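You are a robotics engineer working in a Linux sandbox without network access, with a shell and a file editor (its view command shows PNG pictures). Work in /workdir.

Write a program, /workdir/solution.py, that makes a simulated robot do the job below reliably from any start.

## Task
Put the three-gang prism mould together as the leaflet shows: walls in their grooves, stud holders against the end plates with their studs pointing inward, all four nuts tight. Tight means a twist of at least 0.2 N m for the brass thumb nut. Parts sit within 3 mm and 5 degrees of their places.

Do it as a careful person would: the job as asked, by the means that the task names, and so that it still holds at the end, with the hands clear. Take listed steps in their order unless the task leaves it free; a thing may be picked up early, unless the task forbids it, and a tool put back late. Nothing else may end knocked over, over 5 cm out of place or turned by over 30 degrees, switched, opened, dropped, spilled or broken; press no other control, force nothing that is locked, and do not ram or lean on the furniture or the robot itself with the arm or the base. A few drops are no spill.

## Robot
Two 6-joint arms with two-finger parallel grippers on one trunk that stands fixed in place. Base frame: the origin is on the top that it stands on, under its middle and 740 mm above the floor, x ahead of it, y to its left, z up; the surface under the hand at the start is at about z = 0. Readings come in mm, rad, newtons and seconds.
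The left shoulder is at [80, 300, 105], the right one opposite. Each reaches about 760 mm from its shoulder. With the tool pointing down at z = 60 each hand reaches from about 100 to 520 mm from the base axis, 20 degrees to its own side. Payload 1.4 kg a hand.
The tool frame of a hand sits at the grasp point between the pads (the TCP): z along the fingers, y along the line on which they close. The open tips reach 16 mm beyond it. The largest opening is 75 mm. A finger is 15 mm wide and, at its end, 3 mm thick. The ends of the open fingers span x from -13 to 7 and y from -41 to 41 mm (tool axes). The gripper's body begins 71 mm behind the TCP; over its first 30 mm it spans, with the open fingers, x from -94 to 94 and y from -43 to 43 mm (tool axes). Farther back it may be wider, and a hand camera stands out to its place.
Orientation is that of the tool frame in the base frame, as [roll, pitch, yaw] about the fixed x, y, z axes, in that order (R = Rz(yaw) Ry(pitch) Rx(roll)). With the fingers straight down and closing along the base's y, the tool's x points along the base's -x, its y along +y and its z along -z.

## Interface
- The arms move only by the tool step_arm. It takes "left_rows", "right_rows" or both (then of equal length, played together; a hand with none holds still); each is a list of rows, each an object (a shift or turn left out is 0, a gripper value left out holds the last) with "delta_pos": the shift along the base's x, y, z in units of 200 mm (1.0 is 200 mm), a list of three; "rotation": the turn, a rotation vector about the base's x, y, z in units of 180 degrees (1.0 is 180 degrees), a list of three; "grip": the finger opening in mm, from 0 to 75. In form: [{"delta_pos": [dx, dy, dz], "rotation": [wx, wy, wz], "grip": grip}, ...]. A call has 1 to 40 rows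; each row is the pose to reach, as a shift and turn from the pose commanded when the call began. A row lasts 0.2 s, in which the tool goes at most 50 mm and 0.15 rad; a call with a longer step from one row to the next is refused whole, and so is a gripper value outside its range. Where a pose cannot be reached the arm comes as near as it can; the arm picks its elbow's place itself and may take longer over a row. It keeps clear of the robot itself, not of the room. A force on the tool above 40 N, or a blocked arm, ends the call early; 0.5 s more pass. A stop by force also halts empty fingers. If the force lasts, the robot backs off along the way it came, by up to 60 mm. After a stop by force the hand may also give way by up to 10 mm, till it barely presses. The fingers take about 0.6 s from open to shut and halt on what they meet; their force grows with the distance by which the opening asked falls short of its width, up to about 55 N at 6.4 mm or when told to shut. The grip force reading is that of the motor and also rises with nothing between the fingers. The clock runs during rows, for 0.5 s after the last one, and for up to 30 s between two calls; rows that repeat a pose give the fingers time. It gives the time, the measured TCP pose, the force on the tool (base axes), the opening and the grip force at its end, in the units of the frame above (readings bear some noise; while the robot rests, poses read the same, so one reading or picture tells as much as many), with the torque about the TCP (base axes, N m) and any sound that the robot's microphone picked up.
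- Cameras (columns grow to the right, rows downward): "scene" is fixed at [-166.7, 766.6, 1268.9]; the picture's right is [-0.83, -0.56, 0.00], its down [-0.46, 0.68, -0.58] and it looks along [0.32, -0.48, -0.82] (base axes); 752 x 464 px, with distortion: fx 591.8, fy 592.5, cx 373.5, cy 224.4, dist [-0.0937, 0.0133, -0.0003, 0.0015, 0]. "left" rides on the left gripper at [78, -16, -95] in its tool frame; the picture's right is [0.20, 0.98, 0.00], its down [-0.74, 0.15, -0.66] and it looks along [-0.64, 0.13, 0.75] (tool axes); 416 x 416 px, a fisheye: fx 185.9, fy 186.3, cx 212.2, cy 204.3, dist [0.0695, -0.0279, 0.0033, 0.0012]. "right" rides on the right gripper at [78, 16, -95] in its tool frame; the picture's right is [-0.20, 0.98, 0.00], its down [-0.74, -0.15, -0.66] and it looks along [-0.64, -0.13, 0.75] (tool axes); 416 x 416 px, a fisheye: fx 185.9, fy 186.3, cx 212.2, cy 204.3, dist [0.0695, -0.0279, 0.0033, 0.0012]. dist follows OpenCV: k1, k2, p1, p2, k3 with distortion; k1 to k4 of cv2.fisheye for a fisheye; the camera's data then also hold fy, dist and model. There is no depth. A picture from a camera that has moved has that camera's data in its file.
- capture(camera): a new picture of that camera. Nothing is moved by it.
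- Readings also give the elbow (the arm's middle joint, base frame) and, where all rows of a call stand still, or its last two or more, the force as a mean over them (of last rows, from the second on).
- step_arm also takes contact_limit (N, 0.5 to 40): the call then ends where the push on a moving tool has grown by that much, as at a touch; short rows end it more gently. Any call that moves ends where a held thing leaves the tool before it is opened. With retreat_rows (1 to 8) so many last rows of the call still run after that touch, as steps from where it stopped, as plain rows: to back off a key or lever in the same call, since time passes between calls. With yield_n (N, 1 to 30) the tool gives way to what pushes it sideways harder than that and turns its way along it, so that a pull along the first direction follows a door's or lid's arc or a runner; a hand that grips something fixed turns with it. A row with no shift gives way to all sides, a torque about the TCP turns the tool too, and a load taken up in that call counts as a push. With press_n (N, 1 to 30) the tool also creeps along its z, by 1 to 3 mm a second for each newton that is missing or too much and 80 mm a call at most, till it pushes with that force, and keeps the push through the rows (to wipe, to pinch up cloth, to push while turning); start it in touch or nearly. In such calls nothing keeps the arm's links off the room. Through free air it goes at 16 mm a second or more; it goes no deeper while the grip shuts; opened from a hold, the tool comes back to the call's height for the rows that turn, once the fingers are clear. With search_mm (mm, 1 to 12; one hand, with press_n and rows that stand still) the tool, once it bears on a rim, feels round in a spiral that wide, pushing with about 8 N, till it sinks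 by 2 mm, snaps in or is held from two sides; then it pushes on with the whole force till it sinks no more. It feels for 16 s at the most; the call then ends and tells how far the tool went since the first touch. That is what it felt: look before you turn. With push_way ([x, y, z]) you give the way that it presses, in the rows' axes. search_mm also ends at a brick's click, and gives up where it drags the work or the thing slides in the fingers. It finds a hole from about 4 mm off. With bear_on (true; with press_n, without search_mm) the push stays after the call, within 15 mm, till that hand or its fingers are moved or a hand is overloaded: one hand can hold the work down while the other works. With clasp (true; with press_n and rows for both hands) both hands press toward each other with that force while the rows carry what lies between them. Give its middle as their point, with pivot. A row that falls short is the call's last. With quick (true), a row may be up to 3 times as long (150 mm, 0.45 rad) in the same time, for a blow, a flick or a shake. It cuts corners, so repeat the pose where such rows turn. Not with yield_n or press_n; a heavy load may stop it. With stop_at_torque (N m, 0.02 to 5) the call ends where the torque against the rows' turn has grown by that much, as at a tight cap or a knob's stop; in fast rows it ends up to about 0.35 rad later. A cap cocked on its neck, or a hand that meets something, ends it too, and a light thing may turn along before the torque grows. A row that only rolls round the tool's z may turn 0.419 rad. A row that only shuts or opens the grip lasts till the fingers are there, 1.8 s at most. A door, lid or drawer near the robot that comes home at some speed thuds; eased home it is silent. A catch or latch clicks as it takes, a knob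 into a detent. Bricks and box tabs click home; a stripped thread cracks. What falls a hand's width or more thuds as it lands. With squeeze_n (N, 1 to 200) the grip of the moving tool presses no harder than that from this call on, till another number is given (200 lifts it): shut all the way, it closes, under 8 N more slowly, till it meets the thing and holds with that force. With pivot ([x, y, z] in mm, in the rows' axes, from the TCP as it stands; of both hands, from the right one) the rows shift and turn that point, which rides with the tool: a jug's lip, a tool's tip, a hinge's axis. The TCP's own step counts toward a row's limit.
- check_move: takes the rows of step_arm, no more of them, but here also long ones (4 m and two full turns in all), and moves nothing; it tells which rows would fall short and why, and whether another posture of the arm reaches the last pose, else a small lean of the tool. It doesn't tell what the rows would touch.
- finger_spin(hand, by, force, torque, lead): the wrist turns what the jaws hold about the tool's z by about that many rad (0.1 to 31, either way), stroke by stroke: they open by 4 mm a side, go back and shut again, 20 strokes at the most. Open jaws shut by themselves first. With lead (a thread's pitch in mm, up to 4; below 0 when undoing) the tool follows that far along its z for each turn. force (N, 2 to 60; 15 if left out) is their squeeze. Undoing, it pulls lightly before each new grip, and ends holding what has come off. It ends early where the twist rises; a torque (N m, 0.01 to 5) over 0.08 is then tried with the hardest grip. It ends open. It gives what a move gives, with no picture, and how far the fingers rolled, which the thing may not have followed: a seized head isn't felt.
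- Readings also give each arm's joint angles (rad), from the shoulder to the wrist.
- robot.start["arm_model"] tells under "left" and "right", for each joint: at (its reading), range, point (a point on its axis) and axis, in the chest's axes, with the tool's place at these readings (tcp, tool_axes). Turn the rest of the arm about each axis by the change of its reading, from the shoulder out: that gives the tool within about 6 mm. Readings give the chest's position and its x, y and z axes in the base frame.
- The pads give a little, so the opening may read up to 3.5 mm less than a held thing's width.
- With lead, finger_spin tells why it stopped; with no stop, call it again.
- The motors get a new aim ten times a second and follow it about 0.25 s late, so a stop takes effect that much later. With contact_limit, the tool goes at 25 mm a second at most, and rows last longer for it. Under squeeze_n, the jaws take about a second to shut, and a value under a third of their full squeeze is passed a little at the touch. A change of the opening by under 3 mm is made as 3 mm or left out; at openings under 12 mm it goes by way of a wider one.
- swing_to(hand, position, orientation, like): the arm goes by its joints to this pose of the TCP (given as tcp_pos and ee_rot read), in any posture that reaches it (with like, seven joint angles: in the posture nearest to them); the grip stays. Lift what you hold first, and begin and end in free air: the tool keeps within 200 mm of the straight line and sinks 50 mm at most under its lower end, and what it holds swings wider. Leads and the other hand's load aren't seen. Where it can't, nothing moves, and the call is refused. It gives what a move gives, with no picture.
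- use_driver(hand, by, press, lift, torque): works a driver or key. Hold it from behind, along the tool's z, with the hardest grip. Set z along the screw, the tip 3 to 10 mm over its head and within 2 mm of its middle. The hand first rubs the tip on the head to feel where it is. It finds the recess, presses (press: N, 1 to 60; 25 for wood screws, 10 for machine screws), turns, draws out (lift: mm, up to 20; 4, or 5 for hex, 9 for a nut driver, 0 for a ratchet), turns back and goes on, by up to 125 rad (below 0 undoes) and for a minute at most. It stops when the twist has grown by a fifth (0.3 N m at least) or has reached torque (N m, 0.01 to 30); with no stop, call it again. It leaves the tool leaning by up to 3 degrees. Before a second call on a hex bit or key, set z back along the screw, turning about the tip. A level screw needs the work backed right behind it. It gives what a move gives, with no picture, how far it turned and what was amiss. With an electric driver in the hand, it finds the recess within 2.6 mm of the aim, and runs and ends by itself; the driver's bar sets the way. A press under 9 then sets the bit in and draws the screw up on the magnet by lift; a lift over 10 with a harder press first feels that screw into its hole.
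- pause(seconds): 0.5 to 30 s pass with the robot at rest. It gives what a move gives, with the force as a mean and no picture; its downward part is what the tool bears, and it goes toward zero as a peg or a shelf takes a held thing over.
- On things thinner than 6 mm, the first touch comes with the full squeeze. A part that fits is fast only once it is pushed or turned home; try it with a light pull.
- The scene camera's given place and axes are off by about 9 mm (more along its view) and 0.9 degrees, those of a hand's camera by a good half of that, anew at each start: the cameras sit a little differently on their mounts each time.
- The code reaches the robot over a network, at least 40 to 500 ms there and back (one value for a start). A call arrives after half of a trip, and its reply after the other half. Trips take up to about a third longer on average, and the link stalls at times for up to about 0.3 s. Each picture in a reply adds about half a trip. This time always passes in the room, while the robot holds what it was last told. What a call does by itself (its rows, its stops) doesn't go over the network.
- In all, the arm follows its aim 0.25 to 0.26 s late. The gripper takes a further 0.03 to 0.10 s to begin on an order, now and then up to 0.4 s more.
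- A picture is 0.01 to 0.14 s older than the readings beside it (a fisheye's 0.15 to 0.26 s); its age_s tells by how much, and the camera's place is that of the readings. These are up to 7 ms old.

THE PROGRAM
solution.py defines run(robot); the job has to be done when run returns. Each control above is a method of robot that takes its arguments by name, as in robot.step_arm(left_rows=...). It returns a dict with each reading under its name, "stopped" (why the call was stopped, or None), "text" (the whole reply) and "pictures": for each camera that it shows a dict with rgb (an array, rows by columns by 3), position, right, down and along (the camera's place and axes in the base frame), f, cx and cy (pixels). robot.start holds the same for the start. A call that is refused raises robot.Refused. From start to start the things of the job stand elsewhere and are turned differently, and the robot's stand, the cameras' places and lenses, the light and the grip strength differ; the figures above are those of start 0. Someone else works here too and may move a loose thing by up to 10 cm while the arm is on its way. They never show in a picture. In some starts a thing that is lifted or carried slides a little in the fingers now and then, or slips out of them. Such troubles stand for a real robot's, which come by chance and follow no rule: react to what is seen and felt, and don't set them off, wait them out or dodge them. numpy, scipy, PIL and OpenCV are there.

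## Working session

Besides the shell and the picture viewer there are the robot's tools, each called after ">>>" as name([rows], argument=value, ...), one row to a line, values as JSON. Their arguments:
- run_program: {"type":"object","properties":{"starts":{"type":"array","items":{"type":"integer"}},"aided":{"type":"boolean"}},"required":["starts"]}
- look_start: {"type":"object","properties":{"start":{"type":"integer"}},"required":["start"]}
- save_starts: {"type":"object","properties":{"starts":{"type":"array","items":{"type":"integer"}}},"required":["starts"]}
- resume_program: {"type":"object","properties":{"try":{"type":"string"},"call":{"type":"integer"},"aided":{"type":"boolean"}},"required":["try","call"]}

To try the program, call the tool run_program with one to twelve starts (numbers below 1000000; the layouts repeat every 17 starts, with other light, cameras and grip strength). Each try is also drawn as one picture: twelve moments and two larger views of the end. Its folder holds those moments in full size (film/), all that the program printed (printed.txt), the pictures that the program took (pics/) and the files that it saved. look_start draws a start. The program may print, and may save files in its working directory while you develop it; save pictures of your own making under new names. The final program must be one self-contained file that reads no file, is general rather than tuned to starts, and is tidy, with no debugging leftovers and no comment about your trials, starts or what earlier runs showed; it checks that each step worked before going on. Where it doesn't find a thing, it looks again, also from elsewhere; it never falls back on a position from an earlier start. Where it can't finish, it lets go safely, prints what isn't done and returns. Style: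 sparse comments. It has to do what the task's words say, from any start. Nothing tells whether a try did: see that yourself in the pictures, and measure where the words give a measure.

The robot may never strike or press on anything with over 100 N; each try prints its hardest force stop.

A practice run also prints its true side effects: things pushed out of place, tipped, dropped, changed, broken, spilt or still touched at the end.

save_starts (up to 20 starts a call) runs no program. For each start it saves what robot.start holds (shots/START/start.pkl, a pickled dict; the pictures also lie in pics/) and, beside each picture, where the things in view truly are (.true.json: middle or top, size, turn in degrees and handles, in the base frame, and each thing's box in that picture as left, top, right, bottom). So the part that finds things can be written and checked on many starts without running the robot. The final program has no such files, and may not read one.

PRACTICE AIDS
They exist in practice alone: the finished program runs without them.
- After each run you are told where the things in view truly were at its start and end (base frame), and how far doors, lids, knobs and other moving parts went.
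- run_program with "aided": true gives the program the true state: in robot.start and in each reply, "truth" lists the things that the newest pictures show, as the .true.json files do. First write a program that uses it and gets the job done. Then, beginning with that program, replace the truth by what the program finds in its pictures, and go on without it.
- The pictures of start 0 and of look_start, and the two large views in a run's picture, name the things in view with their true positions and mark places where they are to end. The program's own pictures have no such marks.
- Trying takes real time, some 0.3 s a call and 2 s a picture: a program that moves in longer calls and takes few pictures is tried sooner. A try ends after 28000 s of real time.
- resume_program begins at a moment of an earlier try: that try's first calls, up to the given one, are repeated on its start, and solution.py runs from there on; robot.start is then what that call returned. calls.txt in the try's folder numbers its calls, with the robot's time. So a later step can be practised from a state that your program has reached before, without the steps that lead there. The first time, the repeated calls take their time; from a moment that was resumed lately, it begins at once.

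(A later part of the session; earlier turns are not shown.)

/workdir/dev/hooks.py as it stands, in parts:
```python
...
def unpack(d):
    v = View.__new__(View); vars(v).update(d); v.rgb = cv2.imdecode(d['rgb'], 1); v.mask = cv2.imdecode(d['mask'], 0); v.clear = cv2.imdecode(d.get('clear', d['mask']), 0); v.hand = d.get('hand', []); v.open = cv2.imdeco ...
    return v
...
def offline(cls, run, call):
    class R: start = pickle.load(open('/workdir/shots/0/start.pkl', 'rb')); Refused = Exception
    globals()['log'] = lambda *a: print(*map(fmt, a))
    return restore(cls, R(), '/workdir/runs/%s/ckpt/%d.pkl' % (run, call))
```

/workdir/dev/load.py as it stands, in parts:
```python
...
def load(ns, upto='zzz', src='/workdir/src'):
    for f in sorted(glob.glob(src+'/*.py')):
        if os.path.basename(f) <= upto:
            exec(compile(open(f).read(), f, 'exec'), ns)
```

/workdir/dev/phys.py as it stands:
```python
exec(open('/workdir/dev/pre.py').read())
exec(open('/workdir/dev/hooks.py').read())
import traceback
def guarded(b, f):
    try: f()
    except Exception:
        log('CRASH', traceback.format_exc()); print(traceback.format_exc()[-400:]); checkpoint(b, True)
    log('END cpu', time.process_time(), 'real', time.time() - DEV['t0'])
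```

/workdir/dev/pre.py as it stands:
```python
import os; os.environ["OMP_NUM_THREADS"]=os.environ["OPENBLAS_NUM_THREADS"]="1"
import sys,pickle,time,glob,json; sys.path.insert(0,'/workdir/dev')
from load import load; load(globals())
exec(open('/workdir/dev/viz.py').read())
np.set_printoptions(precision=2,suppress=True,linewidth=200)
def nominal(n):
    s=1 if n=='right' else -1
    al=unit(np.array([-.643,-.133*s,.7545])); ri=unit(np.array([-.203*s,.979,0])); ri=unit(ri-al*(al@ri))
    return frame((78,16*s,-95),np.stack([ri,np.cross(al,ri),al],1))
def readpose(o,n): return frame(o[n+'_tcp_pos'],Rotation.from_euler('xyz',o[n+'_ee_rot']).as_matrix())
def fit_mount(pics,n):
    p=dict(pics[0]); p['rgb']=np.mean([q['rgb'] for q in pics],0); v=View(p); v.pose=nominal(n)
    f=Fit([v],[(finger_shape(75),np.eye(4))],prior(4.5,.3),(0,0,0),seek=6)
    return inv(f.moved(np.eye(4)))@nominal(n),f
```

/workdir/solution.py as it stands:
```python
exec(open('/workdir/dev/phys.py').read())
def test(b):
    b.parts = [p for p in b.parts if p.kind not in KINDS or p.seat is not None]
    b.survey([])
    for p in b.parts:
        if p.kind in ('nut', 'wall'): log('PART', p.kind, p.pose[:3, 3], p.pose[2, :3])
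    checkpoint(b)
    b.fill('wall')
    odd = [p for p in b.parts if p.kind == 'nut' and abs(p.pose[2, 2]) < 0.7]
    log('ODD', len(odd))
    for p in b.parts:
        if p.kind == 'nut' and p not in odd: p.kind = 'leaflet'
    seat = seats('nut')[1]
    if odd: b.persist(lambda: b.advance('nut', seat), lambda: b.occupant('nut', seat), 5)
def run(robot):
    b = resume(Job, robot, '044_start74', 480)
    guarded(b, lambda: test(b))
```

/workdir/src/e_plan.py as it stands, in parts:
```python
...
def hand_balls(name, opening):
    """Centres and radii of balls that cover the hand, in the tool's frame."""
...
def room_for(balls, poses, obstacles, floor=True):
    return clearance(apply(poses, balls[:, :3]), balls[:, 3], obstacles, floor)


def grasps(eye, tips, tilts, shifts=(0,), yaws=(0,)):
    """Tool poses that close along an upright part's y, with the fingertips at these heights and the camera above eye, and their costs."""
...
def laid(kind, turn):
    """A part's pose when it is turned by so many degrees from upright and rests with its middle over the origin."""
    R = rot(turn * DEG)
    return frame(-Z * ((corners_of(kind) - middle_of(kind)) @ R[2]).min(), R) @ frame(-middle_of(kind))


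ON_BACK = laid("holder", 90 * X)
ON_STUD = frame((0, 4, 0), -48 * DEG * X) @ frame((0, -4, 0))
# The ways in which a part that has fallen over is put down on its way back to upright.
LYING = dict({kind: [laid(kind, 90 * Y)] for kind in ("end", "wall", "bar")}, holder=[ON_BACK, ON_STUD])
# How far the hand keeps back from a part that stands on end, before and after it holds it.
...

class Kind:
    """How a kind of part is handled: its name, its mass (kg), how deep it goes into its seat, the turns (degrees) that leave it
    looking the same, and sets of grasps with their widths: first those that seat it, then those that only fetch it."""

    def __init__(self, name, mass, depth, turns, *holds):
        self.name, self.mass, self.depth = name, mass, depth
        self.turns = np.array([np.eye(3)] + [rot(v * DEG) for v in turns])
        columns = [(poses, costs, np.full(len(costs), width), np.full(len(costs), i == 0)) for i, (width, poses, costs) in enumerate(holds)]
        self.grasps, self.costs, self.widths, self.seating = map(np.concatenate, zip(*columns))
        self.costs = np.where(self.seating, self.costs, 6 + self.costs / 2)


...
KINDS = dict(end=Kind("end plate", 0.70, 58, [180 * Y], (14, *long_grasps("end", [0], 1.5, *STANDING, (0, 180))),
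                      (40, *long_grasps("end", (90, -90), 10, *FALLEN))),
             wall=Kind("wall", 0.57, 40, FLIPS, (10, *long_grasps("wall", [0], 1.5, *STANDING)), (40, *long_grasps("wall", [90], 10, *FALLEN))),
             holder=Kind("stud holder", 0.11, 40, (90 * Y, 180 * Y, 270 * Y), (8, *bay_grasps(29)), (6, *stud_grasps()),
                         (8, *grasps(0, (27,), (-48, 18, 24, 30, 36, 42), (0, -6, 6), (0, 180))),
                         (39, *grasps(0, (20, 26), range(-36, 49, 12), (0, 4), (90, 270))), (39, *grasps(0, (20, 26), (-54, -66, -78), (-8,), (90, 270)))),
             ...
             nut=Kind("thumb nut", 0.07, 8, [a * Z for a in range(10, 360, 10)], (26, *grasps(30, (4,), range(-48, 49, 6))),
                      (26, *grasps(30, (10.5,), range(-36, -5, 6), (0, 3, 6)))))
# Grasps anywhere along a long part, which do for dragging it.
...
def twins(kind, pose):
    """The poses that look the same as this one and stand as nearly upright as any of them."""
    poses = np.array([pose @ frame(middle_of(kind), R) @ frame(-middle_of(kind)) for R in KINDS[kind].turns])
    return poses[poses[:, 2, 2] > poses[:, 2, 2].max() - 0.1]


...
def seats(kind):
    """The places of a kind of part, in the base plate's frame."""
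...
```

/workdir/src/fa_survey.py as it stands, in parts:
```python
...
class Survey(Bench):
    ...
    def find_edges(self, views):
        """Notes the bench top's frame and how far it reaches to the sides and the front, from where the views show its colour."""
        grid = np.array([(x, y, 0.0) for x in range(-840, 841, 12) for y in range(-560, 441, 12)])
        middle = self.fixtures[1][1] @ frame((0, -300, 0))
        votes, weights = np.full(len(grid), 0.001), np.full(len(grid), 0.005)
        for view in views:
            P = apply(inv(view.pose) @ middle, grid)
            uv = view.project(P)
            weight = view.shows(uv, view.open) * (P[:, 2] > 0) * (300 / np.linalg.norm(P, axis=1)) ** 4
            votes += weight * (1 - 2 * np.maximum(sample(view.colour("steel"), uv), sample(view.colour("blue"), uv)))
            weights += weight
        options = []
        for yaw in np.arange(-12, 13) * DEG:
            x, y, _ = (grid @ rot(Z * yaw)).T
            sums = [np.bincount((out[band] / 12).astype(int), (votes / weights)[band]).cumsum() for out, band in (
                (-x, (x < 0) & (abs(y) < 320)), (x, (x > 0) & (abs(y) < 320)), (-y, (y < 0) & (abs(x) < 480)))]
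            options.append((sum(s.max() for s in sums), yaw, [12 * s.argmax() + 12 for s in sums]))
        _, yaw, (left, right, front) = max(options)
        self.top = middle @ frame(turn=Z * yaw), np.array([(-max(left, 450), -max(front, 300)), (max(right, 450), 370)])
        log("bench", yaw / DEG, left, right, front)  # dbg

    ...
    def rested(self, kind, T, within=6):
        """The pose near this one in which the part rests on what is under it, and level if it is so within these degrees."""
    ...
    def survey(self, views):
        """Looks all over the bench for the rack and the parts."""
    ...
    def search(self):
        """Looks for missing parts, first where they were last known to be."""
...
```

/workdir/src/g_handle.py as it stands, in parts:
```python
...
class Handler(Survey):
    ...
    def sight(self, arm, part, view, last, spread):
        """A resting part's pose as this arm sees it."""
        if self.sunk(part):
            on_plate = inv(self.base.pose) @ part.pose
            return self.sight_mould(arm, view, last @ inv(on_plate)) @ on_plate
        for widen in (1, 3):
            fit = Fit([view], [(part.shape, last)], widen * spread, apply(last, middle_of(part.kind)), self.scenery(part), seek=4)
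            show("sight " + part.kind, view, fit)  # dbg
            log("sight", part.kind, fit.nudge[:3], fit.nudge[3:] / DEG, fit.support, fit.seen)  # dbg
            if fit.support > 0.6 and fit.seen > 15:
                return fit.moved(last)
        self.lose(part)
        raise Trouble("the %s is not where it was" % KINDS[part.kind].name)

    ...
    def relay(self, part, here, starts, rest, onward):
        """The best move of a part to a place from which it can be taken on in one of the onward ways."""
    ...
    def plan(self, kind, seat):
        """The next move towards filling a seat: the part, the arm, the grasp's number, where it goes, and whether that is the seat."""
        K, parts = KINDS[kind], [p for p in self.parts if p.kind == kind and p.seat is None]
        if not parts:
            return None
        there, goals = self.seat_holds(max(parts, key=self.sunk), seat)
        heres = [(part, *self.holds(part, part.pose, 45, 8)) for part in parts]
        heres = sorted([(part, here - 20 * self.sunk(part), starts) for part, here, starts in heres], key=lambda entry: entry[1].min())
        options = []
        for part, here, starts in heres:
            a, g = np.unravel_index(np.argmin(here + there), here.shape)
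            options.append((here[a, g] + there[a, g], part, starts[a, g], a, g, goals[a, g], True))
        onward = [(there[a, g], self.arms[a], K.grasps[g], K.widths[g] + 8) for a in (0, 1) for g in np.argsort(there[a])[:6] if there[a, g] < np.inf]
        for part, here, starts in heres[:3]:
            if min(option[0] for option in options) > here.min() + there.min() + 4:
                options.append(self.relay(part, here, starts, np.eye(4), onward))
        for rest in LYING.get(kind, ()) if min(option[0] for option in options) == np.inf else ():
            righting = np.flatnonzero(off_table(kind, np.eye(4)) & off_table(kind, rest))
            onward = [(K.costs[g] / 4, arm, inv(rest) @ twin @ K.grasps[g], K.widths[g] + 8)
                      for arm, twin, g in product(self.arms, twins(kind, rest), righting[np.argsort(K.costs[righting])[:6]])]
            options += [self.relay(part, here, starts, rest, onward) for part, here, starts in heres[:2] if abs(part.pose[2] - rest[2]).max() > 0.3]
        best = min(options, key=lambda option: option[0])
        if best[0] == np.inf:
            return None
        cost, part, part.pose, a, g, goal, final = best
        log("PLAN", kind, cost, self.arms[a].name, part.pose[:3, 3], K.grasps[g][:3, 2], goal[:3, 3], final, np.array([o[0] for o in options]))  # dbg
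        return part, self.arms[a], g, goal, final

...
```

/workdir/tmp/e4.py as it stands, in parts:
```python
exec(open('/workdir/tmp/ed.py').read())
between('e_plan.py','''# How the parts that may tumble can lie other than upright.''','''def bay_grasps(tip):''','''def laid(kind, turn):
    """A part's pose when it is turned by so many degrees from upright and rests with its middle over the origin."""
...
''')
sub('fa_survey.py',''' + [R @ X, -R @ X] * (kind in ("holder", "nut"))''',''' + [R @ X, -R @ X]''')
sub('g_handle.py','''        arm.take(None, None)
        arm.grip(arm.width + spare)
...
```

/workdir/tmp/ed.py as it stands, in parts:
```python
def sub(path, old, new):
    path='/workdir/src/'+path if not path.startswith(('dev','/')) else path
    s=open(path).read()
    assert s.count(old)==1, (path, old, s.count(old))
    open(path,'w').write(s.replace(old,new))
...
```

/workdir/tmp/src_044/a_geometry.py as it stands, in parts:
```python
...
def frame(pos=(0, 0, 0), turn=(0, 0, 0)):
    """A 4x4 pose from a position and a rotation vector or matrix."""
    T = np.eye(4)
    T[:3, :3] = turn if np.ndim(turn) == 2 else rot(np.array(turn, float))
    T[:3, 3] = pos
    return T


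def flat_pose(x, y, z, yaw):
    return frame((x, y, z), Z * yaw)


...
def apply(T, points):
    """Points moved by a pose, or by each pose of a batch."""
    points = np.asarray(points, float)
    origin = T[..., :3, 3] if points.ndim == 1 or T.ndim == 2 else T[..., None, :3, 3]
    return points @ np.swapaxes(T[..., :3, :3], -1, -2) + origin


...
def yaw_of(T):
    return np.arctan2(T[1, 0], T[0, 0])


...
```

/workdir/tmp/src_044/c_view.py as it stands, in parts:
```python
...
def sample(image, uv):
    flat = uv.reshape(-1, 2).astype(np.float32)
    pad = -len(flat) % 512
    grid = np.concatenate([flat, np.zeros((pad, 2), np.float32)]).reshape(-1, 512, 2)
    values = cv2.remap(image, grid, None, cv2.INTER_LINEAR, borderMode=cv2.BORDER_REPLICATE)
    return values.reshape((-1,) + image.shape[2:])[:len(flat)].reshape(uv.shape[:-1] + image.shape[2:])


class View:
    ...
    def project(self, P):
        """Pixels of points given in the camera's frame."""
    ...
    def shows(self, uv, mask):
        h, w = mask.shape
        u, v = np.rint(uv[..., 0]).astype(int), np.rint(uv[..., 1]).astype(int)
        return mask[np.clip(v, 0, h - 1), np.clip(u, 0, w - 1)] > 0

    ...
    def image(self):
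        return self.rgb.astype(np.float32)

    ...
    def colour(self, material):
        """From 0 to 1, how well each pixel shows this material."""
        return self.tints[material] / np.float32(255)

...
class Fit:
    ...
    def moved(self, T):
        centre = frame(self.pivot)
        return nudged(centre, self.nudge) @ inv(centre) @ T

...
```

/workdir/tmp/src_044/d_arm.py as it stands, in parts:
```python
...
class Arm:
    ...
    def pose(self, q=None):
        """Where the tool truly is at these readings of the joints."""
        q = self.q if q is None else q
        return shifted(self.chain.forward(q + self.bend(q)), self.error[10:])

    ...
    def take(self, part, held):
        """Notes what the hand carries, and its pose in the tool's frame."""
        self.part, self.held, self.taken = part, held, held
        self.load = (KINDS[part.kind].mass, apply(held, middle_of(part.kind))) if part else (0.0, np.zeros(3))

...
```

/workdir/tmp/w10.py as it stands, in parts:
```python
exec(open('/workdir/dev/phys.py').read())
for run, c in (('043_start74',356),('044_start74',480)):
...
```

View /workdir/tmp/a.png

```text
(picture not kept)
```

```bash
cd /workdir; grep -E "bench" runs/048_start74/log.txt | cut -c1-60 | tr '\n' ';'; echo; for r in runs/043_*; do echo $r $(grep -E "bench" $r/log.txt | awk -F'[][ ]' '$2<130' | tail -1); done; cat > tmp/x2.py <<'E'
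exec(open('/workdir/dev/phys.py').read())
import glob
b = offline(Job, '048_start74', 519)
views=[unpack(pickle.load(open(f,'rb'))['view']) for f in sorted(glob.glob('runs/048_start74/dbg/*survey.pkl')) if int(f.split('/')[-1][:4])<=519]
print(len(views))
grid = np.array([(x, y, 0.0) for x in range(-840, 841, 12) for y in range(-560, 441, 12)])
middle = b.fixtures[1][1] @ frame((0, -300, 0))
votes, weights = np.full(len(grid), 0.001), np.full(len(grid), 0.005); rgb=np.zeros((len(grid),3))
for view in views:
    P = apply(inv(view.pose) @ middle, grid)
    uv = view.project(P)
    weight = view.shows(uv, view.open) * (P[:, 2] > 0) * (300 / np.linalg.norm(P, axis=1)) ** 4
    votes += weight * (1 - 2 * np.maximum(sample(view.colour("steel"), uv), sample(view.colour("blue"), uv)))
    weights += weight; rgb+=weight[:,None]*sample(view.image(),uv)
v=(votes/weights).reshape(141,-1).T[::-1]
im=np.vstack([np.repeat(((v+1)*127)[...,None],3,2), (rgb/weights[:,None]).reshape(141,-1,3).transpose(1,0,2)[::-1,:,::-1]]).astype(np.uint8)
cv2.imwrite('tmp/a.png',cv2.resize(im,None,fx=6,fy=6,interpolation=cv2.INTER_NEAREST))
for yaw in np.arange(-12, 13,2) * DEG:
    x, y, _ = (grid @ rot(Z * yaw)).T
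    sums = [np.bincount((out[band] / 12).astype(int), (votes / weights)[band]).cumsum() for out, band in (
        (-x, (x < 0) & (abs(y) < 320)), (x, (x > 0) & (abs(y) < 320)), (-y, (y < 0) & (abs(x) < 480)))]
    print(round(yaw/DEG), [round(s.max()) for s in sums], round(sum(s.max() for s in sums)), [12 * s.argmax() + 12 for s in sums])
print(middle, yaw_of(b.base.pose)/DEG)
E
python3 tmp/x2.py
```

```text
[480 0s] bench 12.00 936 924 684;[482 1146s] bench -2.00 660 852 588;[484 1150s] bench -12.00 648 936 684;[486 1155s] bench -12.00 648 936 684;[488 1160s] bench -12.00 684 936 684;[491 1169s] bench -2.00 660 564 396;[493 1173s] bench -2.00 660 564 396;[495 1177s] bench -2.00 660 564 396;[497 1184s] bench -12.00 672 576 276;[500 1192s] bench -12.00 672 576 276;[502 1196s] bench -12.00 672 576 276;[504 1202s] bench -12.00 672 576 276;[507 1210s] bench -12.00 672 576 276;[509 1214s] bench -12.00 672 576 276;[511 1219s] bench -12.00 672 564 288;[513 1229s] bench -12.00 672 564 288;[515 1235s] bench -12.00 672 564 288;[519 1244s] bench -12.00 672 564 288;[573 1410s] bench 12.00 936 924 684;[575 1418s] bench -12.00 672 936 684;[577 1424s] bench -11.00 660 504 672;[579 1428s] bench -11.00 660 504 672;[581 1433s] bench -11.00 660 492 672;[584 1440s] bench -11.00 660 552 672;[586 1444s] bench -2.00 660 564 396;[588 1448s] bench -2.00 660 564 396;[590 1455s] bench -2.00 660 564 384;[592 1461s] bench -2.00 660 564 384;[594 1465s] bench -2.00 660 564 384;[597 1473s] bench -2.00 660 564 384;[599 1478s] bench -2.00 660 564 396;[602 1490s] bench -3.00 660 564 396;[604 1498s] bench -3.00 660 564 396;[606 1505s] bench -3.00 660 564 396;[609 1513s] bench -3.00 660 564 396;[611 1518s] bench -3.00 660 564 396;[613 1526s] bench -3.00 660 564 396;[617 1534s] bench -2.00 660 564 396;[621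 1544s] bench 12.00 936 924 684;[623 1580s] bench -12.00 660 936 684;[625 1584s] bench -12.00 672 936 684;[627 1588s] bench -11.00 672 924 672;[630 1598s] bench -2.00 660 564 396;[632 1601s] bench -2.00 660 564 396;[634 1605s] bench -2.00 660 564 396;[636 1611s] bench -2.00 660 564 396;[640 1618s] bench -12.00 672 576 276;[642 1625s] bench -12.00 672 576 276;[645 1633s] bench -3.00 660 564 396;[647 1638s] bench -2.00 660 564 396;[650 1646s] bench -2.00 660 564 396;[652 1652s] bench -2.00 660 564 396;[654 1659s] bench -2.00 660 564 396;[657 1672s] bench -2.00 660 564 396;[661 1687s] bench -2.00 660 564 396;[664 1695s] bench -2.00 660 564 396;[666 1701s] bench -2.00 660 564 396;[668 1705s] bench -2.00 660 564 396;
runs/043_start103 [90 198s] bench 4.00 624 588 408
runs/043_start64 [91 230s] bench 1.00 552 672 384
runs/043_start65 [77 159s] bench -2.00 672 540 372
runs/043_start66 [108 301s] bench -1.00 696 528 408
runs/043_start68 [89 178s] bench 2.00 636 576 384
runs/043_start70 [83 173s] bench -4.00 720 492 396
runs/043_start71 [76 161s] bench 1.00 588 624 396
runs/043_start72 [88 204s] bench -2.00 636 576 384
runs/043_start73 [103 229s] bench 2.00 564 648 396
runs/043_start74 [92 231s] bench -2.00 660 564 396
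runs/043_start75 [87 226s] bench -2.00 612 612 408
runs/043_start86 [80 160s] bench 8.00 624 576 348
17
-12 [755, 1389, 919] 3063 [672, 564, 288]
-10 [732, 1390, 904] 3026 [660, 564, 324]
-8 [704, 1390, 918] 3012 [660, 564, 360]
-6 [689, 1388, 950] 3027 [660, 564, 384]
-4 [677, 1387, 990] 3054 [660, 564, 384]
-2 [658, 1379, 1004] 3040 [660, 564, 384]
0 [644, 1331, 962] 2937 [660, 564, 372]
2 [615, 1287, 973] 2875 [648, 564, 396]
4 [581, 1251, 975] 2808 [648, 564, 396]
6 [542, 1202, 968] 2712 [636, 564, 396]
8 [502, 1161, 956] 2619 [636, 564, 396]
10 [473, 1119, 939] 2531 [624, 576, 384]
12 [466, 1067, 924] 2457 [612, 576, 384]
[[   0.04    1.      0.    284.48]
 [  -1.      0.04    0.   -176.42]
 [   0.      0.      1.      0.  ]
 [   0.      0.      0.      1.  ]] 87.41419896711172
```

View /workdir/tmp/a.png

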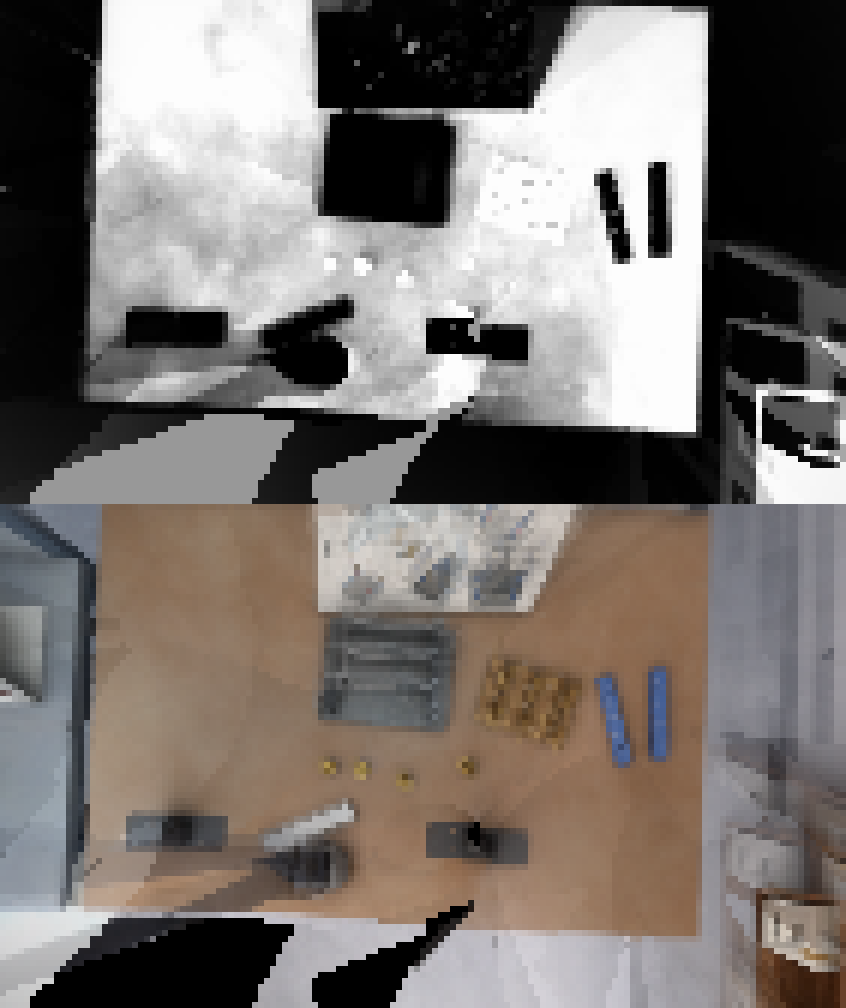

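```bash
cd /workdir; cat runs/04[0-7]*/log.txt runs/036*/log.txt | grep -E "\] sight " | python3 -c "
import sys,re,numpy as np
r=[]
for l in sys.stdin:
    m=re.search(r'sight (\w+) \[(.*?)\] \[(.*?)\] (\S+) (\S+)',l); r.append((m[1],*map(float,m[2].split()),float(m[4])))
a=np.array([x[1:] for x in r]); print(len(a), np.percentile(np.abs(a[:,:3]),[50,90,99,99.9,100],axis=0))
for x in r:
    if abs(x[3])>7 or np.hypot(x[1],x[2])>10: print(x)
"; cat > tmp/e1.py <<'E'
exec(open('/workdir/tmp/ed.py').read())
sub('fa_survey.py', '''            options.append((sum(s.max() for s in sums), yaw, [12 * s.argmax() + 12 for s in sums]))
''', '''            step = sum(np.take(s, s.argmax() + np.array([-3, 0, 3]), mode="clip") @ (-1, 2, -1) for s in sums)
            options.append((step, yaw, [12 * s.argmax() + 12 for s in sums]))
''')
E
python3 tmp/e1.py; cat > tmp/x3.py <<'E'
exec(open('/workdir/dev/phys.py').read())
import glob
for run in sorted(glob.glob('runs/043_*'))+['runs/048_start74']+sorted(glob.glob('runs/036_*')):
    name=run.split('/')[-1]
    c=min(int(f.split('/')[-1][:-4]) for f in glob.glob(run+'/ckpt/*.pkl'))
    b = offline(Job, name, c); out=[]
    log=lambda *a: out.append(tuple(round(x) for x in a[1:]))
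    views=[unpack(pickle.load(open(f,'rb'))['view']) for f in sorted(glob.glob(run+'/dbg/*survey.pkl')) if int(f.split('/')[-1][:4])<=c]
    for n in (2,4,7,len(views)): b.find_edges(views[:n])
    print(name,len(views),out)
E
python3 tmp/x3.py
```

```text
1574 [[ 0.24     0.23     0.51   ]
 [ 1.16     1.15     2.377  ]
 [ 2.6054   2.4408   5.0927 ]
 [ 6.74194  4.33951  6.95372]
 [25.05    12.94    23.14   ]]
('holder', -9.16, 5.56, 23.14, 0.79)
('holder', -4.94, 3.41, 7.16, 0.69)
('bar', 25.05, 12.94, 2.3, 0.92)
043_start103 14 [(4, 864, 576, 336), (2, 612, 588, 372), (2, 624, 588, 396), (2, 624, 588, 408)]
043_start64 13 [(0, 552, 852, 564), (1, 552, 672, 396), (2, 552, 672, 384), (2, 552, 672, 384)]
043_start65 13 [(0, 684, 852, 564), (0, 684, 552, 564), (0, 684, 552, 384), (-2, 672, 552, 372)]
043_start66 16 [(0, 696, 540, 564), (-2, 696, 528, 588), (-2, 696, 528, 588), (-1, 696, 528, 408)]
043_start68 16 [(0, 648, 576, 564), (0, 648, 576, 564), (0, 648, 576, 564), (0, 648, 576, 384)]
043_start70 16 [(-1, 852, 504, 444), (-5, 732, 492, 396), (-5, 720, 492, 396), (-5, 720, 492, 396)]
043_start71 13 [(1, 588, 852, 576), (2, 588, 624, 396), (1, 588, 624, 396), (3, 588, 624, 396)]
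043_start72 18 [(0, 852, 588, 564), (-1, 852, 576, 384), (-2, 636, 576, 372), (-2, 636, 576, 384)]
043_start73 16 [(0, 852, 660, 564), (0, 576, 660, 564), (0, 576, 660, 396), (2, 564, 648, 396)]
043_start74 17 [(-1, 660, 564, 576), (-1, 660, 564, 576), (-1, 660, 564, 576), (-3, 660, 564, 396)]
043_start75 17 [(0, 852, 612, 564), (-1, 612, 612, 576), (-1, 612, 612, 576), (-2, 612, 612, 408)]
043_start86 13 [(0, 648, 852, 564), (1, 636, 852, 408), (1, 636, 588, 408), (2, 636, 576, 408)]
048_start74 17 [(0, 672, 852, 564), (-1, 660, 852, 576), (-1, 660, 564, 408), (-3, 660, 564, 384)]
036_start50 17 [(0, 852, 624, 564), (-2, 600, 624, 408), (-1, 600, 624, 408), (0, 600, 624, 408)]
036_start51 17 [(-1, 648, 852, 576), (1, 648, 576, 576), (0, 648, 576, 564), (0, 648, 576, 396)]
036_start52 17 [(4, 648, 876, 396), (2, 636, 852, 396), (1, 636, 588, 216), (4, 636, 588, 396)]
036_start53 18 [(-4, 720, 864, 600), (-4, 720, 492, 600), (-5, 720, 492, 408), (-5, 720, 492, 396)]
036_start54 16 [(0, 600, 852, 564), (1, 588, 624, 564), (2, 588, 624, 396), (2, 588, 624, 408)]
036_start55 17 [(-1, 852, 576, 396), (-2, 852, 576, 372), (-2, 636, 576, 372), (-2, 636, 576, 384)]
036_start56 10 [(0, 576, 660, 564), (0, 576, 660, 564), (0, 576, 660, 564), (0, 576, 660, 564)]
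036_start57 16 [(-1, 852, 564, 408), (-3, 660, 564, 384), (-2, 660, 564, 384), (-2, 660, 564, 384)]
036_start58 15 [(2, 852, 624, 444), (-2, 612, 612, 588), (-2, 612, 612, 396), (-2, 612, 612, 396)]
036_start59 15 [(1, 852, 708, 576), (1, 528, 708, 576), (2, 528, 708, 396), (2, 528, 708, 396)]
036_start60 17 [(1, 552, 852, 576), (1, 552, 672, 564), (1, 552, 672, 564), (2, 552, 672, 408)]
036_start61 15 [(1, 624, 588, 576), (0, 636, 600, 456), (0, 636, 600, 456), (0, 636, 600, 372)]
```

```bash
cd /workdir; cat > tmp/e1.py <<'E'
exec(open('/workdir/tmp/ed.py').read())
sub('g_handle.py', '''            if fit.support > 0.6 and fit.seen > 15:
''', '''            if fit.support > 0.6 and fit.seen > 15 and abs((fit.moved(last) - part.pose)[2, 3]) < 12:
''')
E
python3 tmp/e1.py; ls runs/043_start71/ckpt | sort -n | head -3; cat > tmp/w11.py <<'E'
exec(open('/workdir/dev/phys.py').read())
import glob
for run in ('043_start71','043_start65','043_start73'):
    c=min(int(f.split('/')[-1][:-4]) for f in glob.glob(f'runs/{run}/ckpt/*.pkl'))
    b = offline(Job, run, c)
    nuts=[p for p in b.parts if p.kind=='nut']
    for n in nuts[1:]: n.kind='leaflet'
    n=nuts[0]; P=n.pose.copy(); print(run,c,P[:3,3])
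    for yaw in range(0,360,45):
        n.pose=b.rested('nut', flat_pose(P[0,3],P[1,3],0,yaw*DEG)@laid('nut',90*Y))
        print(yaw, n.pose[2,3].round(1), end=' ')
        if not b.plan('nut', seats('nut')[1]): print('none')
E
python3 tmp/w11.py
```

```text
76.pkl
108.pkl
132.pkl
043_start71 76 [256.78 -14.76   0.  ]
0 11.5 none
45 11.5 none
90 11.5 none
135 11.5 none
180 11.5 none
225 11.5 none
270 11.5 none
315 11.5 none
043_start65 77 [189.03  53.73   0.  ]
0 11.5 none
45 11.5 none
90 11.5 none
135 11.5 none
180 11.5 none
225 11.5 none
270 11.5 none
315 11.5 none
043_start73 103 [254.49 122.7    0.  ]
0 11.5 none
45 11.5 none
90 11.5 none
135 11.5 none
180 11.5 none
225 11.5 none
270 11.5 none
315 11.5 none
```

```bash
cd /workdir; cat > tmp/e1.py <<'E'
exec(open('/workdir/tmp/ed.py').read())
sub('e_plan.py', '''(26, *grasps(30, (10.5,), range(-36, -5, 6), (0, 3, 6)))))''', '''(26, *grasps(30, (10.5,), range(-36, -5, 6), (0, 3, 6))), (26, *grasps(0, (3, 5), (-48, -42, 42, 48), (-5, 5)))))''')
E
python3 tmp/e1.py; cat >> tmp/w11.py <<'E'
K=KINDS['nut']
for g in range(len(K.grasps)-16,len(K.grasps)):
    T=twins('nut',laid('nut',90*Y))@K.grasps[g]
    print(g,K.grasps[g][:3,3],K.grasps[g][:3,2], room_for(hand_balls('left',34),T,[]).max(), room_for(hand_balls('left',34),K.grasps[g][None],[]))
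E
python3 tmp/w11.py | cut -c1-170
```

```text
043_start71 76 [256.78 -14.76   0.  ]
0 11.5 none
45 11.5 none
90 11.5 none
135 11.5 none
180 11.5 none
225 11.5 none
270 11.5 none
315 11.5 none
043_start65 77 [189.03  53.73   0.  ]
0 11.5 none
45 11.5 none
90 11.5 none
135 11.5 none
180 11.5 none
225 11.5 none
270 11.5 none
315 11.5 none
043_start73 103 [254.49 122.7    0.  ]
0 11.5 none
45 11.5 none
90 11.5 none
135 11.5 none
180 11.5 none
225 11.5 none
270 11.5 none
315 11.5 none
34 [-9.46  0.   18.73] [ 0.74  0.   -0.67] -0.8074408908731119 [-1.81]
35 [ 0.54  0.   18.73] [ 0.74  0.   -0.67] -10.807440890873114 [-1.81]
36 [-9.01  0.   19.47] [ 0.67  0.   -0.74] -11.613516882179379 [2.93]
37 [ 0.99  0.   19.47] [ 0.67  0.   -0.74] -21.613516882179383 [2.93]
38 [-0.99  0.   18.6 ] [-0.67  0.   -0.74] -8.378451816435085 [-3.17]
39 [ 9.01  0.   18.6 ] [-0.67  0.   -0.74] 1.4696257136869946 [-3.17]
40 [-0.54  0.   18.16] [-0.74  0.   -0.67] -5.585456548209331 [-13.97]
41 [ 9.46  0.   18.16] [-0.74  0.   -0.67] 4.414543451790671 [-13.97]
42 [-9.46  0.   20.73] [ 0.74  0.   -0.67] -0.8074408908731119 [0.19]
43 [ 0.54  0.   20.73] [ 0.74  0.   -0.67] -10.807440890873112 [0.19]
44 [-9.01  0.   21.47] [ 0.67  0.   -0.74] -11.613516882179379 [4.93]
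45 [ 0.99  0.   21.47] [ 0.67  0.   -0.74] -21.61351688217938 [4.93]
46 [-0.99  0.   20.6 ] [-0.67  0.   -0.74] -8.378451816435083 [-1.17]
47 [ 9.01  0.   20.6 ] [-0.67  0.   -0.74] 1.4696257136869981 [-1.17]
48 [-0.54  0.   20.16] [-0.74  0.   -0.67] -5.585456548209329 [-11.97]
49 [ 9.46  0.   20.16] [-0.74  0.   -0.67] 4.414543451790671 [-11.97]
```

```bash
cd /workdir; cat > tmp/e1.py <<'E'
exec(open('/workdir/tmp/ed.py').read())
sub('e_plan.py', '''(26, *grasps(0, (3, 5), (-48, -42, 42, 48), (-5, 5)))))''', '''(26, *grasps(0, (8.5,), (-42,), (5.5,)))))''')
E
python3 tmp/e1.py; sed -i 's/len(K.grasps)-16/len(K.grasps)-2/' tmp/w11.py; python3 tmp/w11.py | cut -c1-170
```

```text
043_start71 76 [256.78 -14.76   0.  ]
0 11.5 none
45 11.5 none
90 11.5 none
135 11.5 none
180 11.5 none
225 11.5 none
270 11.5 none
315 11.5 none
043_start65 77 [189.03  53.73   0.  ]
0 11.5 none
45 11.5 none
90 11.5 none
135 11.5 none
180 11.5 none
225 11.5 none
270 11.5 none
315 11.5 none
043_start73 103 [254.49 122.7    0.  ]
0 11.5 none
45 11.5 none
90 11.5 none
135 11.5 none
180 11.5 none
225 11.5 none
270 11.5 none
315 11.5 none
33 [ 5.37  0.   27.48] [ 0.1   0.   -0.99] -41.02485944504906 [10.4]
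34 [ 1.49  0.   24.97] [ 0.67  0.   -0.74] -22.11351688217938 [8.43]
```

```bash
cd /workdir; cat > tmp/e1.py <<'E'
exec(open('/workdir/tmp/ed.py').read())
sub('e_plan.py', '''(26, *grasps(0, (8.5,), (-42,), (5.5,)))))''', '''(26, *grasps(0, (8,), (42, -48), (5.5, -7.5)))))''')
E
python3 tmp/e1.py; sed -i 's/len(K.grasps)-2/len(K.grasps)-4/' tmp/w11.py; python3 tmp/w11.py | cut -c1-170
```

```text
043_start71 76 [256.78 -14.76   0.  ]
0 11.5 none
45 11.5 none
90 11.5 none
135 11.5 PLAN nut 16.29 left [262.44 -20.41  11.5 ] [-0.67  0.   -0.74] [320. 420.   0.] False [  inf 16.29]
180 11.5 PLAN nut 16.22 left [264.78 -14.76  11.5 ] [-0.67  0.   -0.74] [320. 420.   0.] False [  inf 16.22]
225 11.5 PLAN nut 15.89 right [262.44  -9.1   11.5 ] [-0.67  0.   -0.74] [200. -60.   0.] False [  inf 15.89]
270 11.5 PLAN nut 15.79 right [256.78  -6.76  11.5 ] [-0.67  0.   -0.74] [200. -60.   0.] False [  inf 15.79]
315 11.5 none
043_start65 77 [189.03  53.73   0.  ]
0 11.5 none
45 11.5 none
90 11.5 PLAN nut 15.32 left [189.03  45.73  11.5 ] [-0.67  0.   -0.74] [440. 450.   0.] False [  inf 15.32]
135 11.5 PLAN nut 15.55 left [194.69  48.07  11.5 ] [-0.67  0.   -0.74] [440. 450.   0.] False [  inf 15.55]
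180 11.5 none
225 11.5 none
270 11.5 none
315 11.5 none
043_start73 103 [254.49 122.7    0.  ]
0 11.5 none
45 11.5 none
90 11.5 none
135 11.5 none
180 11.5 PLAN nut 14.43 left [262.49 122.7   11.5 ] [-0.67  0.   -0.74] [140. 450.   0.] False [  inf 14.43]
225 11.5 PLAN nut 15.33 right [260.15 128.36  11.5 ] [-0.67  0.   -0.74] [110. -90.   0.] False [  inf 15.33]
270 11.5 none
315 11.5 none
34 [ 9.51  0.   23.6 ] [-0.67  0.   -0.74] 1.9620295901931044 [1.83]
35 [-3.49  0.   23.6 ] [-0.67  0.   -0.74] -10.840471198965604 [1.83]
36 [ 1.04  0.   23.73] [ 0.74  0.   -0.67] -11.307440890873112 [3.19]
37 [-11.96   0.    23.73] [ 0.74  0.   -0.67] 1.6925591091268881 [3.19]
```

```bash
cd /workdir; cat > tmp/e1.py <<'E'
exec(open('/workdir/tmp/ed.py').read())
sub('e_plan.py', '''(26, *grasps(0, (8,), (42, -48), (5.5, -7.5)))))''', '''(26, *grasps(0, (8,), (42, -48), (5.5, -7.5))),
                      (26, *side_grasps())))''')
sub('e_plan.py', '''LYING = dict({kind: [laid(kind, 90 * Y)] for kind in ("end", "wall", "bar")}, holder=[ON_BACK, ON_STUD])''',
 '''LYING = dict({kind: [laid(kind, 90 * Y)] for kind in ("end", "wall", "bar", "nut")}, holder=[ON_BACK, ON_STUD])''')
sub('e_plan.py', '''class Kind:
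''', '''def side_grasps():
    """Grasps from above of a nut that lies on its rim."""
    poses, costs = grasps(0, (4,), (-15, 0, 15), yaws=(0, 180))
    return frame(2.5 * Z) @ inv(LYING["nut"][0]) @ poses, costs


class Kind:
''')
sub('g_handle.py', '''            options += [self.relay(part, here, starts, rest, onward) for part, here, starts in heres[:2] if abs(part.pose[2] - rest[2]).max() > 0.3]
''', '''            options += [self.relay(part, here, starts, rest, onward) for part, here, starts in heres[:2]
                        if kind == "nut" or abs(part.pose[2] - rest[2]).max() > 0.3]
''')
E
python3 tmp/e1.py; cat > tmp/w11.py <<'E'
exec(open('/workdir/dev/phys.py').read())
import glob
for run in ('043_start71','043_start73'):
    c=min(int(f.split('/')[-1][:-4]) for f in glob.glob(f'runs/{run}/ckpt/*.pkl'))
    b = offline(Job, run, c)
    nuts=[p for p in b.parts if p.kind=='nut']
    for n in nuts[1:]: n.kind='leaflet'
    n=nuts[0]; P=n.pose.copy(); print(run,c,P[:3,3])
    for yaw in range(0,360,90):
        n.pose=b.rested('nut', flat_pose(P[0,3],P[1,3],0,yaw*DEG)@laid('nut',90*Y))
        print(yaw, n.pose[2,3].round(1)); t=time.process_time()
        for i in range(4):
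            m=b.plan('nut', seats('nut')[1])
            if not m: print('none'); break
            if m[4]: break
            n.pose=m[3]
        print(time.process_time()-t)
E
python3 tmp/w11.py | cut -c1-170
```

```text
043_start71 76 [256.78 -14.76   0.  ]
0 11.5
PLAN nut 13.48 left [248.78 -14.76  11.5 ] [0.97 0.   0.26] [103.87  95.14  11.5 ] False [  inf   inf 13.48]
PLAN nut 16.49 right [103.87  95.14  11.5 ] [-0.67  0.   -0.74] [200. -60.   0.] False [  inf 16.49]
PLAN nut 4.77 left [200. -60.   0.] [ 0.41  0.   -0.91] [443.32  23.63  60.  ] True [4.77]
11.051582797000002
90 11.5
PLAN nut 13.42 left [256.78 -22.76  11.5 ] [ 0.97  0.   -0.26] [411.39 232.12  11.5 ] False [  inf   inf 13.42]
PLAN nut 15.77 left [411.39 232.12  11.5 ] [ 0.74  0.   -0.67] [500. 450.   0.] False [  inf 15.77]
PLAN nut 4.80 left [500. 450.   0.] [ 0.41  0.   -0.91] [443.32  23.63  60.  ] True [4.8]
9.773885197000002
180 11.5
PLAN nut 16.22 left [264.78 -14.76  11.5 ] [-0.67  0.   -0.74] [320. 420.   0.] False [  inf 16.22]
PLAN nut 4.78 left [320. 420.   0.] [ 0.41  0.   -0.91] [443.32  23.63  60.  ] True [4.78]
3.1709797799999997
270 11.5
PLAN nut 15.79 right [256.78  -6.76  11.5 ] [-0.67  0.   -0.74] [200. -60.   0.] False [  inf 15.79]
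PLAN nut 4.77 left [200. -60.   0.] [ 0.41  0.   -0.91] [443.32  23.63  60.  ] True [4.77]
3.3372313690000013
043_start73 103 [254.49 122.7    0.  ]
0 11.5
PLAN nut 13.60 left [246.49 122.7   11.5 ] [ 1.  0. -0.] [102.  -90.   11.5] False [ inf  inf 13.6]
PLAN nut 15.70 right [102.  -90.   11.5] [ 0.74  0.   -0.67] [230. -90.   0.] False [ inf 15.7]
PLAN nut 2.46 left [230. -90.   0.] [ 0.21  0.   -0.98] [402.61  61.5   60.  ] True [2.46]
11.429389085999997
90 11.5
PLAN nut 14.43 right [254.49 114.7   11.5 ] [0.97 0.   0.26] [ 471.39 -292.12   11.5 ] False [  inf   inf 14.43]
PLAN nut 15.51 right [ 471.39 -292.12   11.5 ] [ 0.74  0.   -0.67] [230. 270.   0.] False [  inf 15.51]
PLAN nut 2.44 left [230. 270.  -0.] [ 0.21  0.   -0.98] [402.61  61.5   60.  ] True [2.44]
14.460393646
180 11.5
PLAN nut 14.43 left [262.49 122.7   11.5 ] [-0.67  0.   -0.74] [140. 450.   0.] False [  inf 14.43]
PLAN nut 2.44 left [140. 450.   0.] [ 0.21  0.   -0.98] [402.61  61.5   60.  ] True [2.44]
3.8550865489999993
270 11.5
PLAN nut 13.45 left [254.49 130.7   11.5 ] [ 1.  0. -0.] [228.61 262.12  11.5 ] False [  inf   inf 13.45]
PLAN nut 14.14 left [228.61 262.12  11.5 ] [ 0.74  0.   -0.67] [170. -30.   0.] False [  inf 14.14]
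PLAN nut 2.42 left [170. -30.   0.] [ 0.21  0.   -0.98] [402.61  61.5   60.  ] True [2.42]
11.141939897000007
```

```bash
cd /workdir; ls; wc -l src/*.py; cat dev/full.sh; cat dev/build.py
```

```text
dev
pics
runs
shots
solution.py
src
start0
tmp
   169 src/a_geometry.py
   179 src/b_shapes.py
   308 src/c_view.py
   149 src/cc_hunt.py
   220 src/d_arm.py
   182 src/e_plan.py
   228 src/f_bench.py
   336 src/fa_survey.py
   437 src/g_handle.py
   414 src/h_job.py
  2622 total
#!/bin/bash
cat > /workdir/solution.py <<EOF
exec(open('/workdir/dev/phys.py').read())
def run(robot):
    remember(robot); b = Job(Spy(robot))
    guarded(b, b.work)
EOF
import glob,sys
head='''"""Puts the three-gang prism mould together.

The arms are calibrated on the base plate, the bench is surveyed with the hand cameras, and each part is then picked,
lined up and set in by fitting its edges to close pictures. The order is end plates, walls, stud holders, bars, nuts.
"""
'''
body=''.join(l for f in sorted(glob.glob('/workdir/src/*.py')) for l in open(f) if not l.rstrip().endswith('# dbg'))
open(sys.argv[1] if len(sys.argv)>1 else '/workdir/solution.py','w').write(head+body)
```

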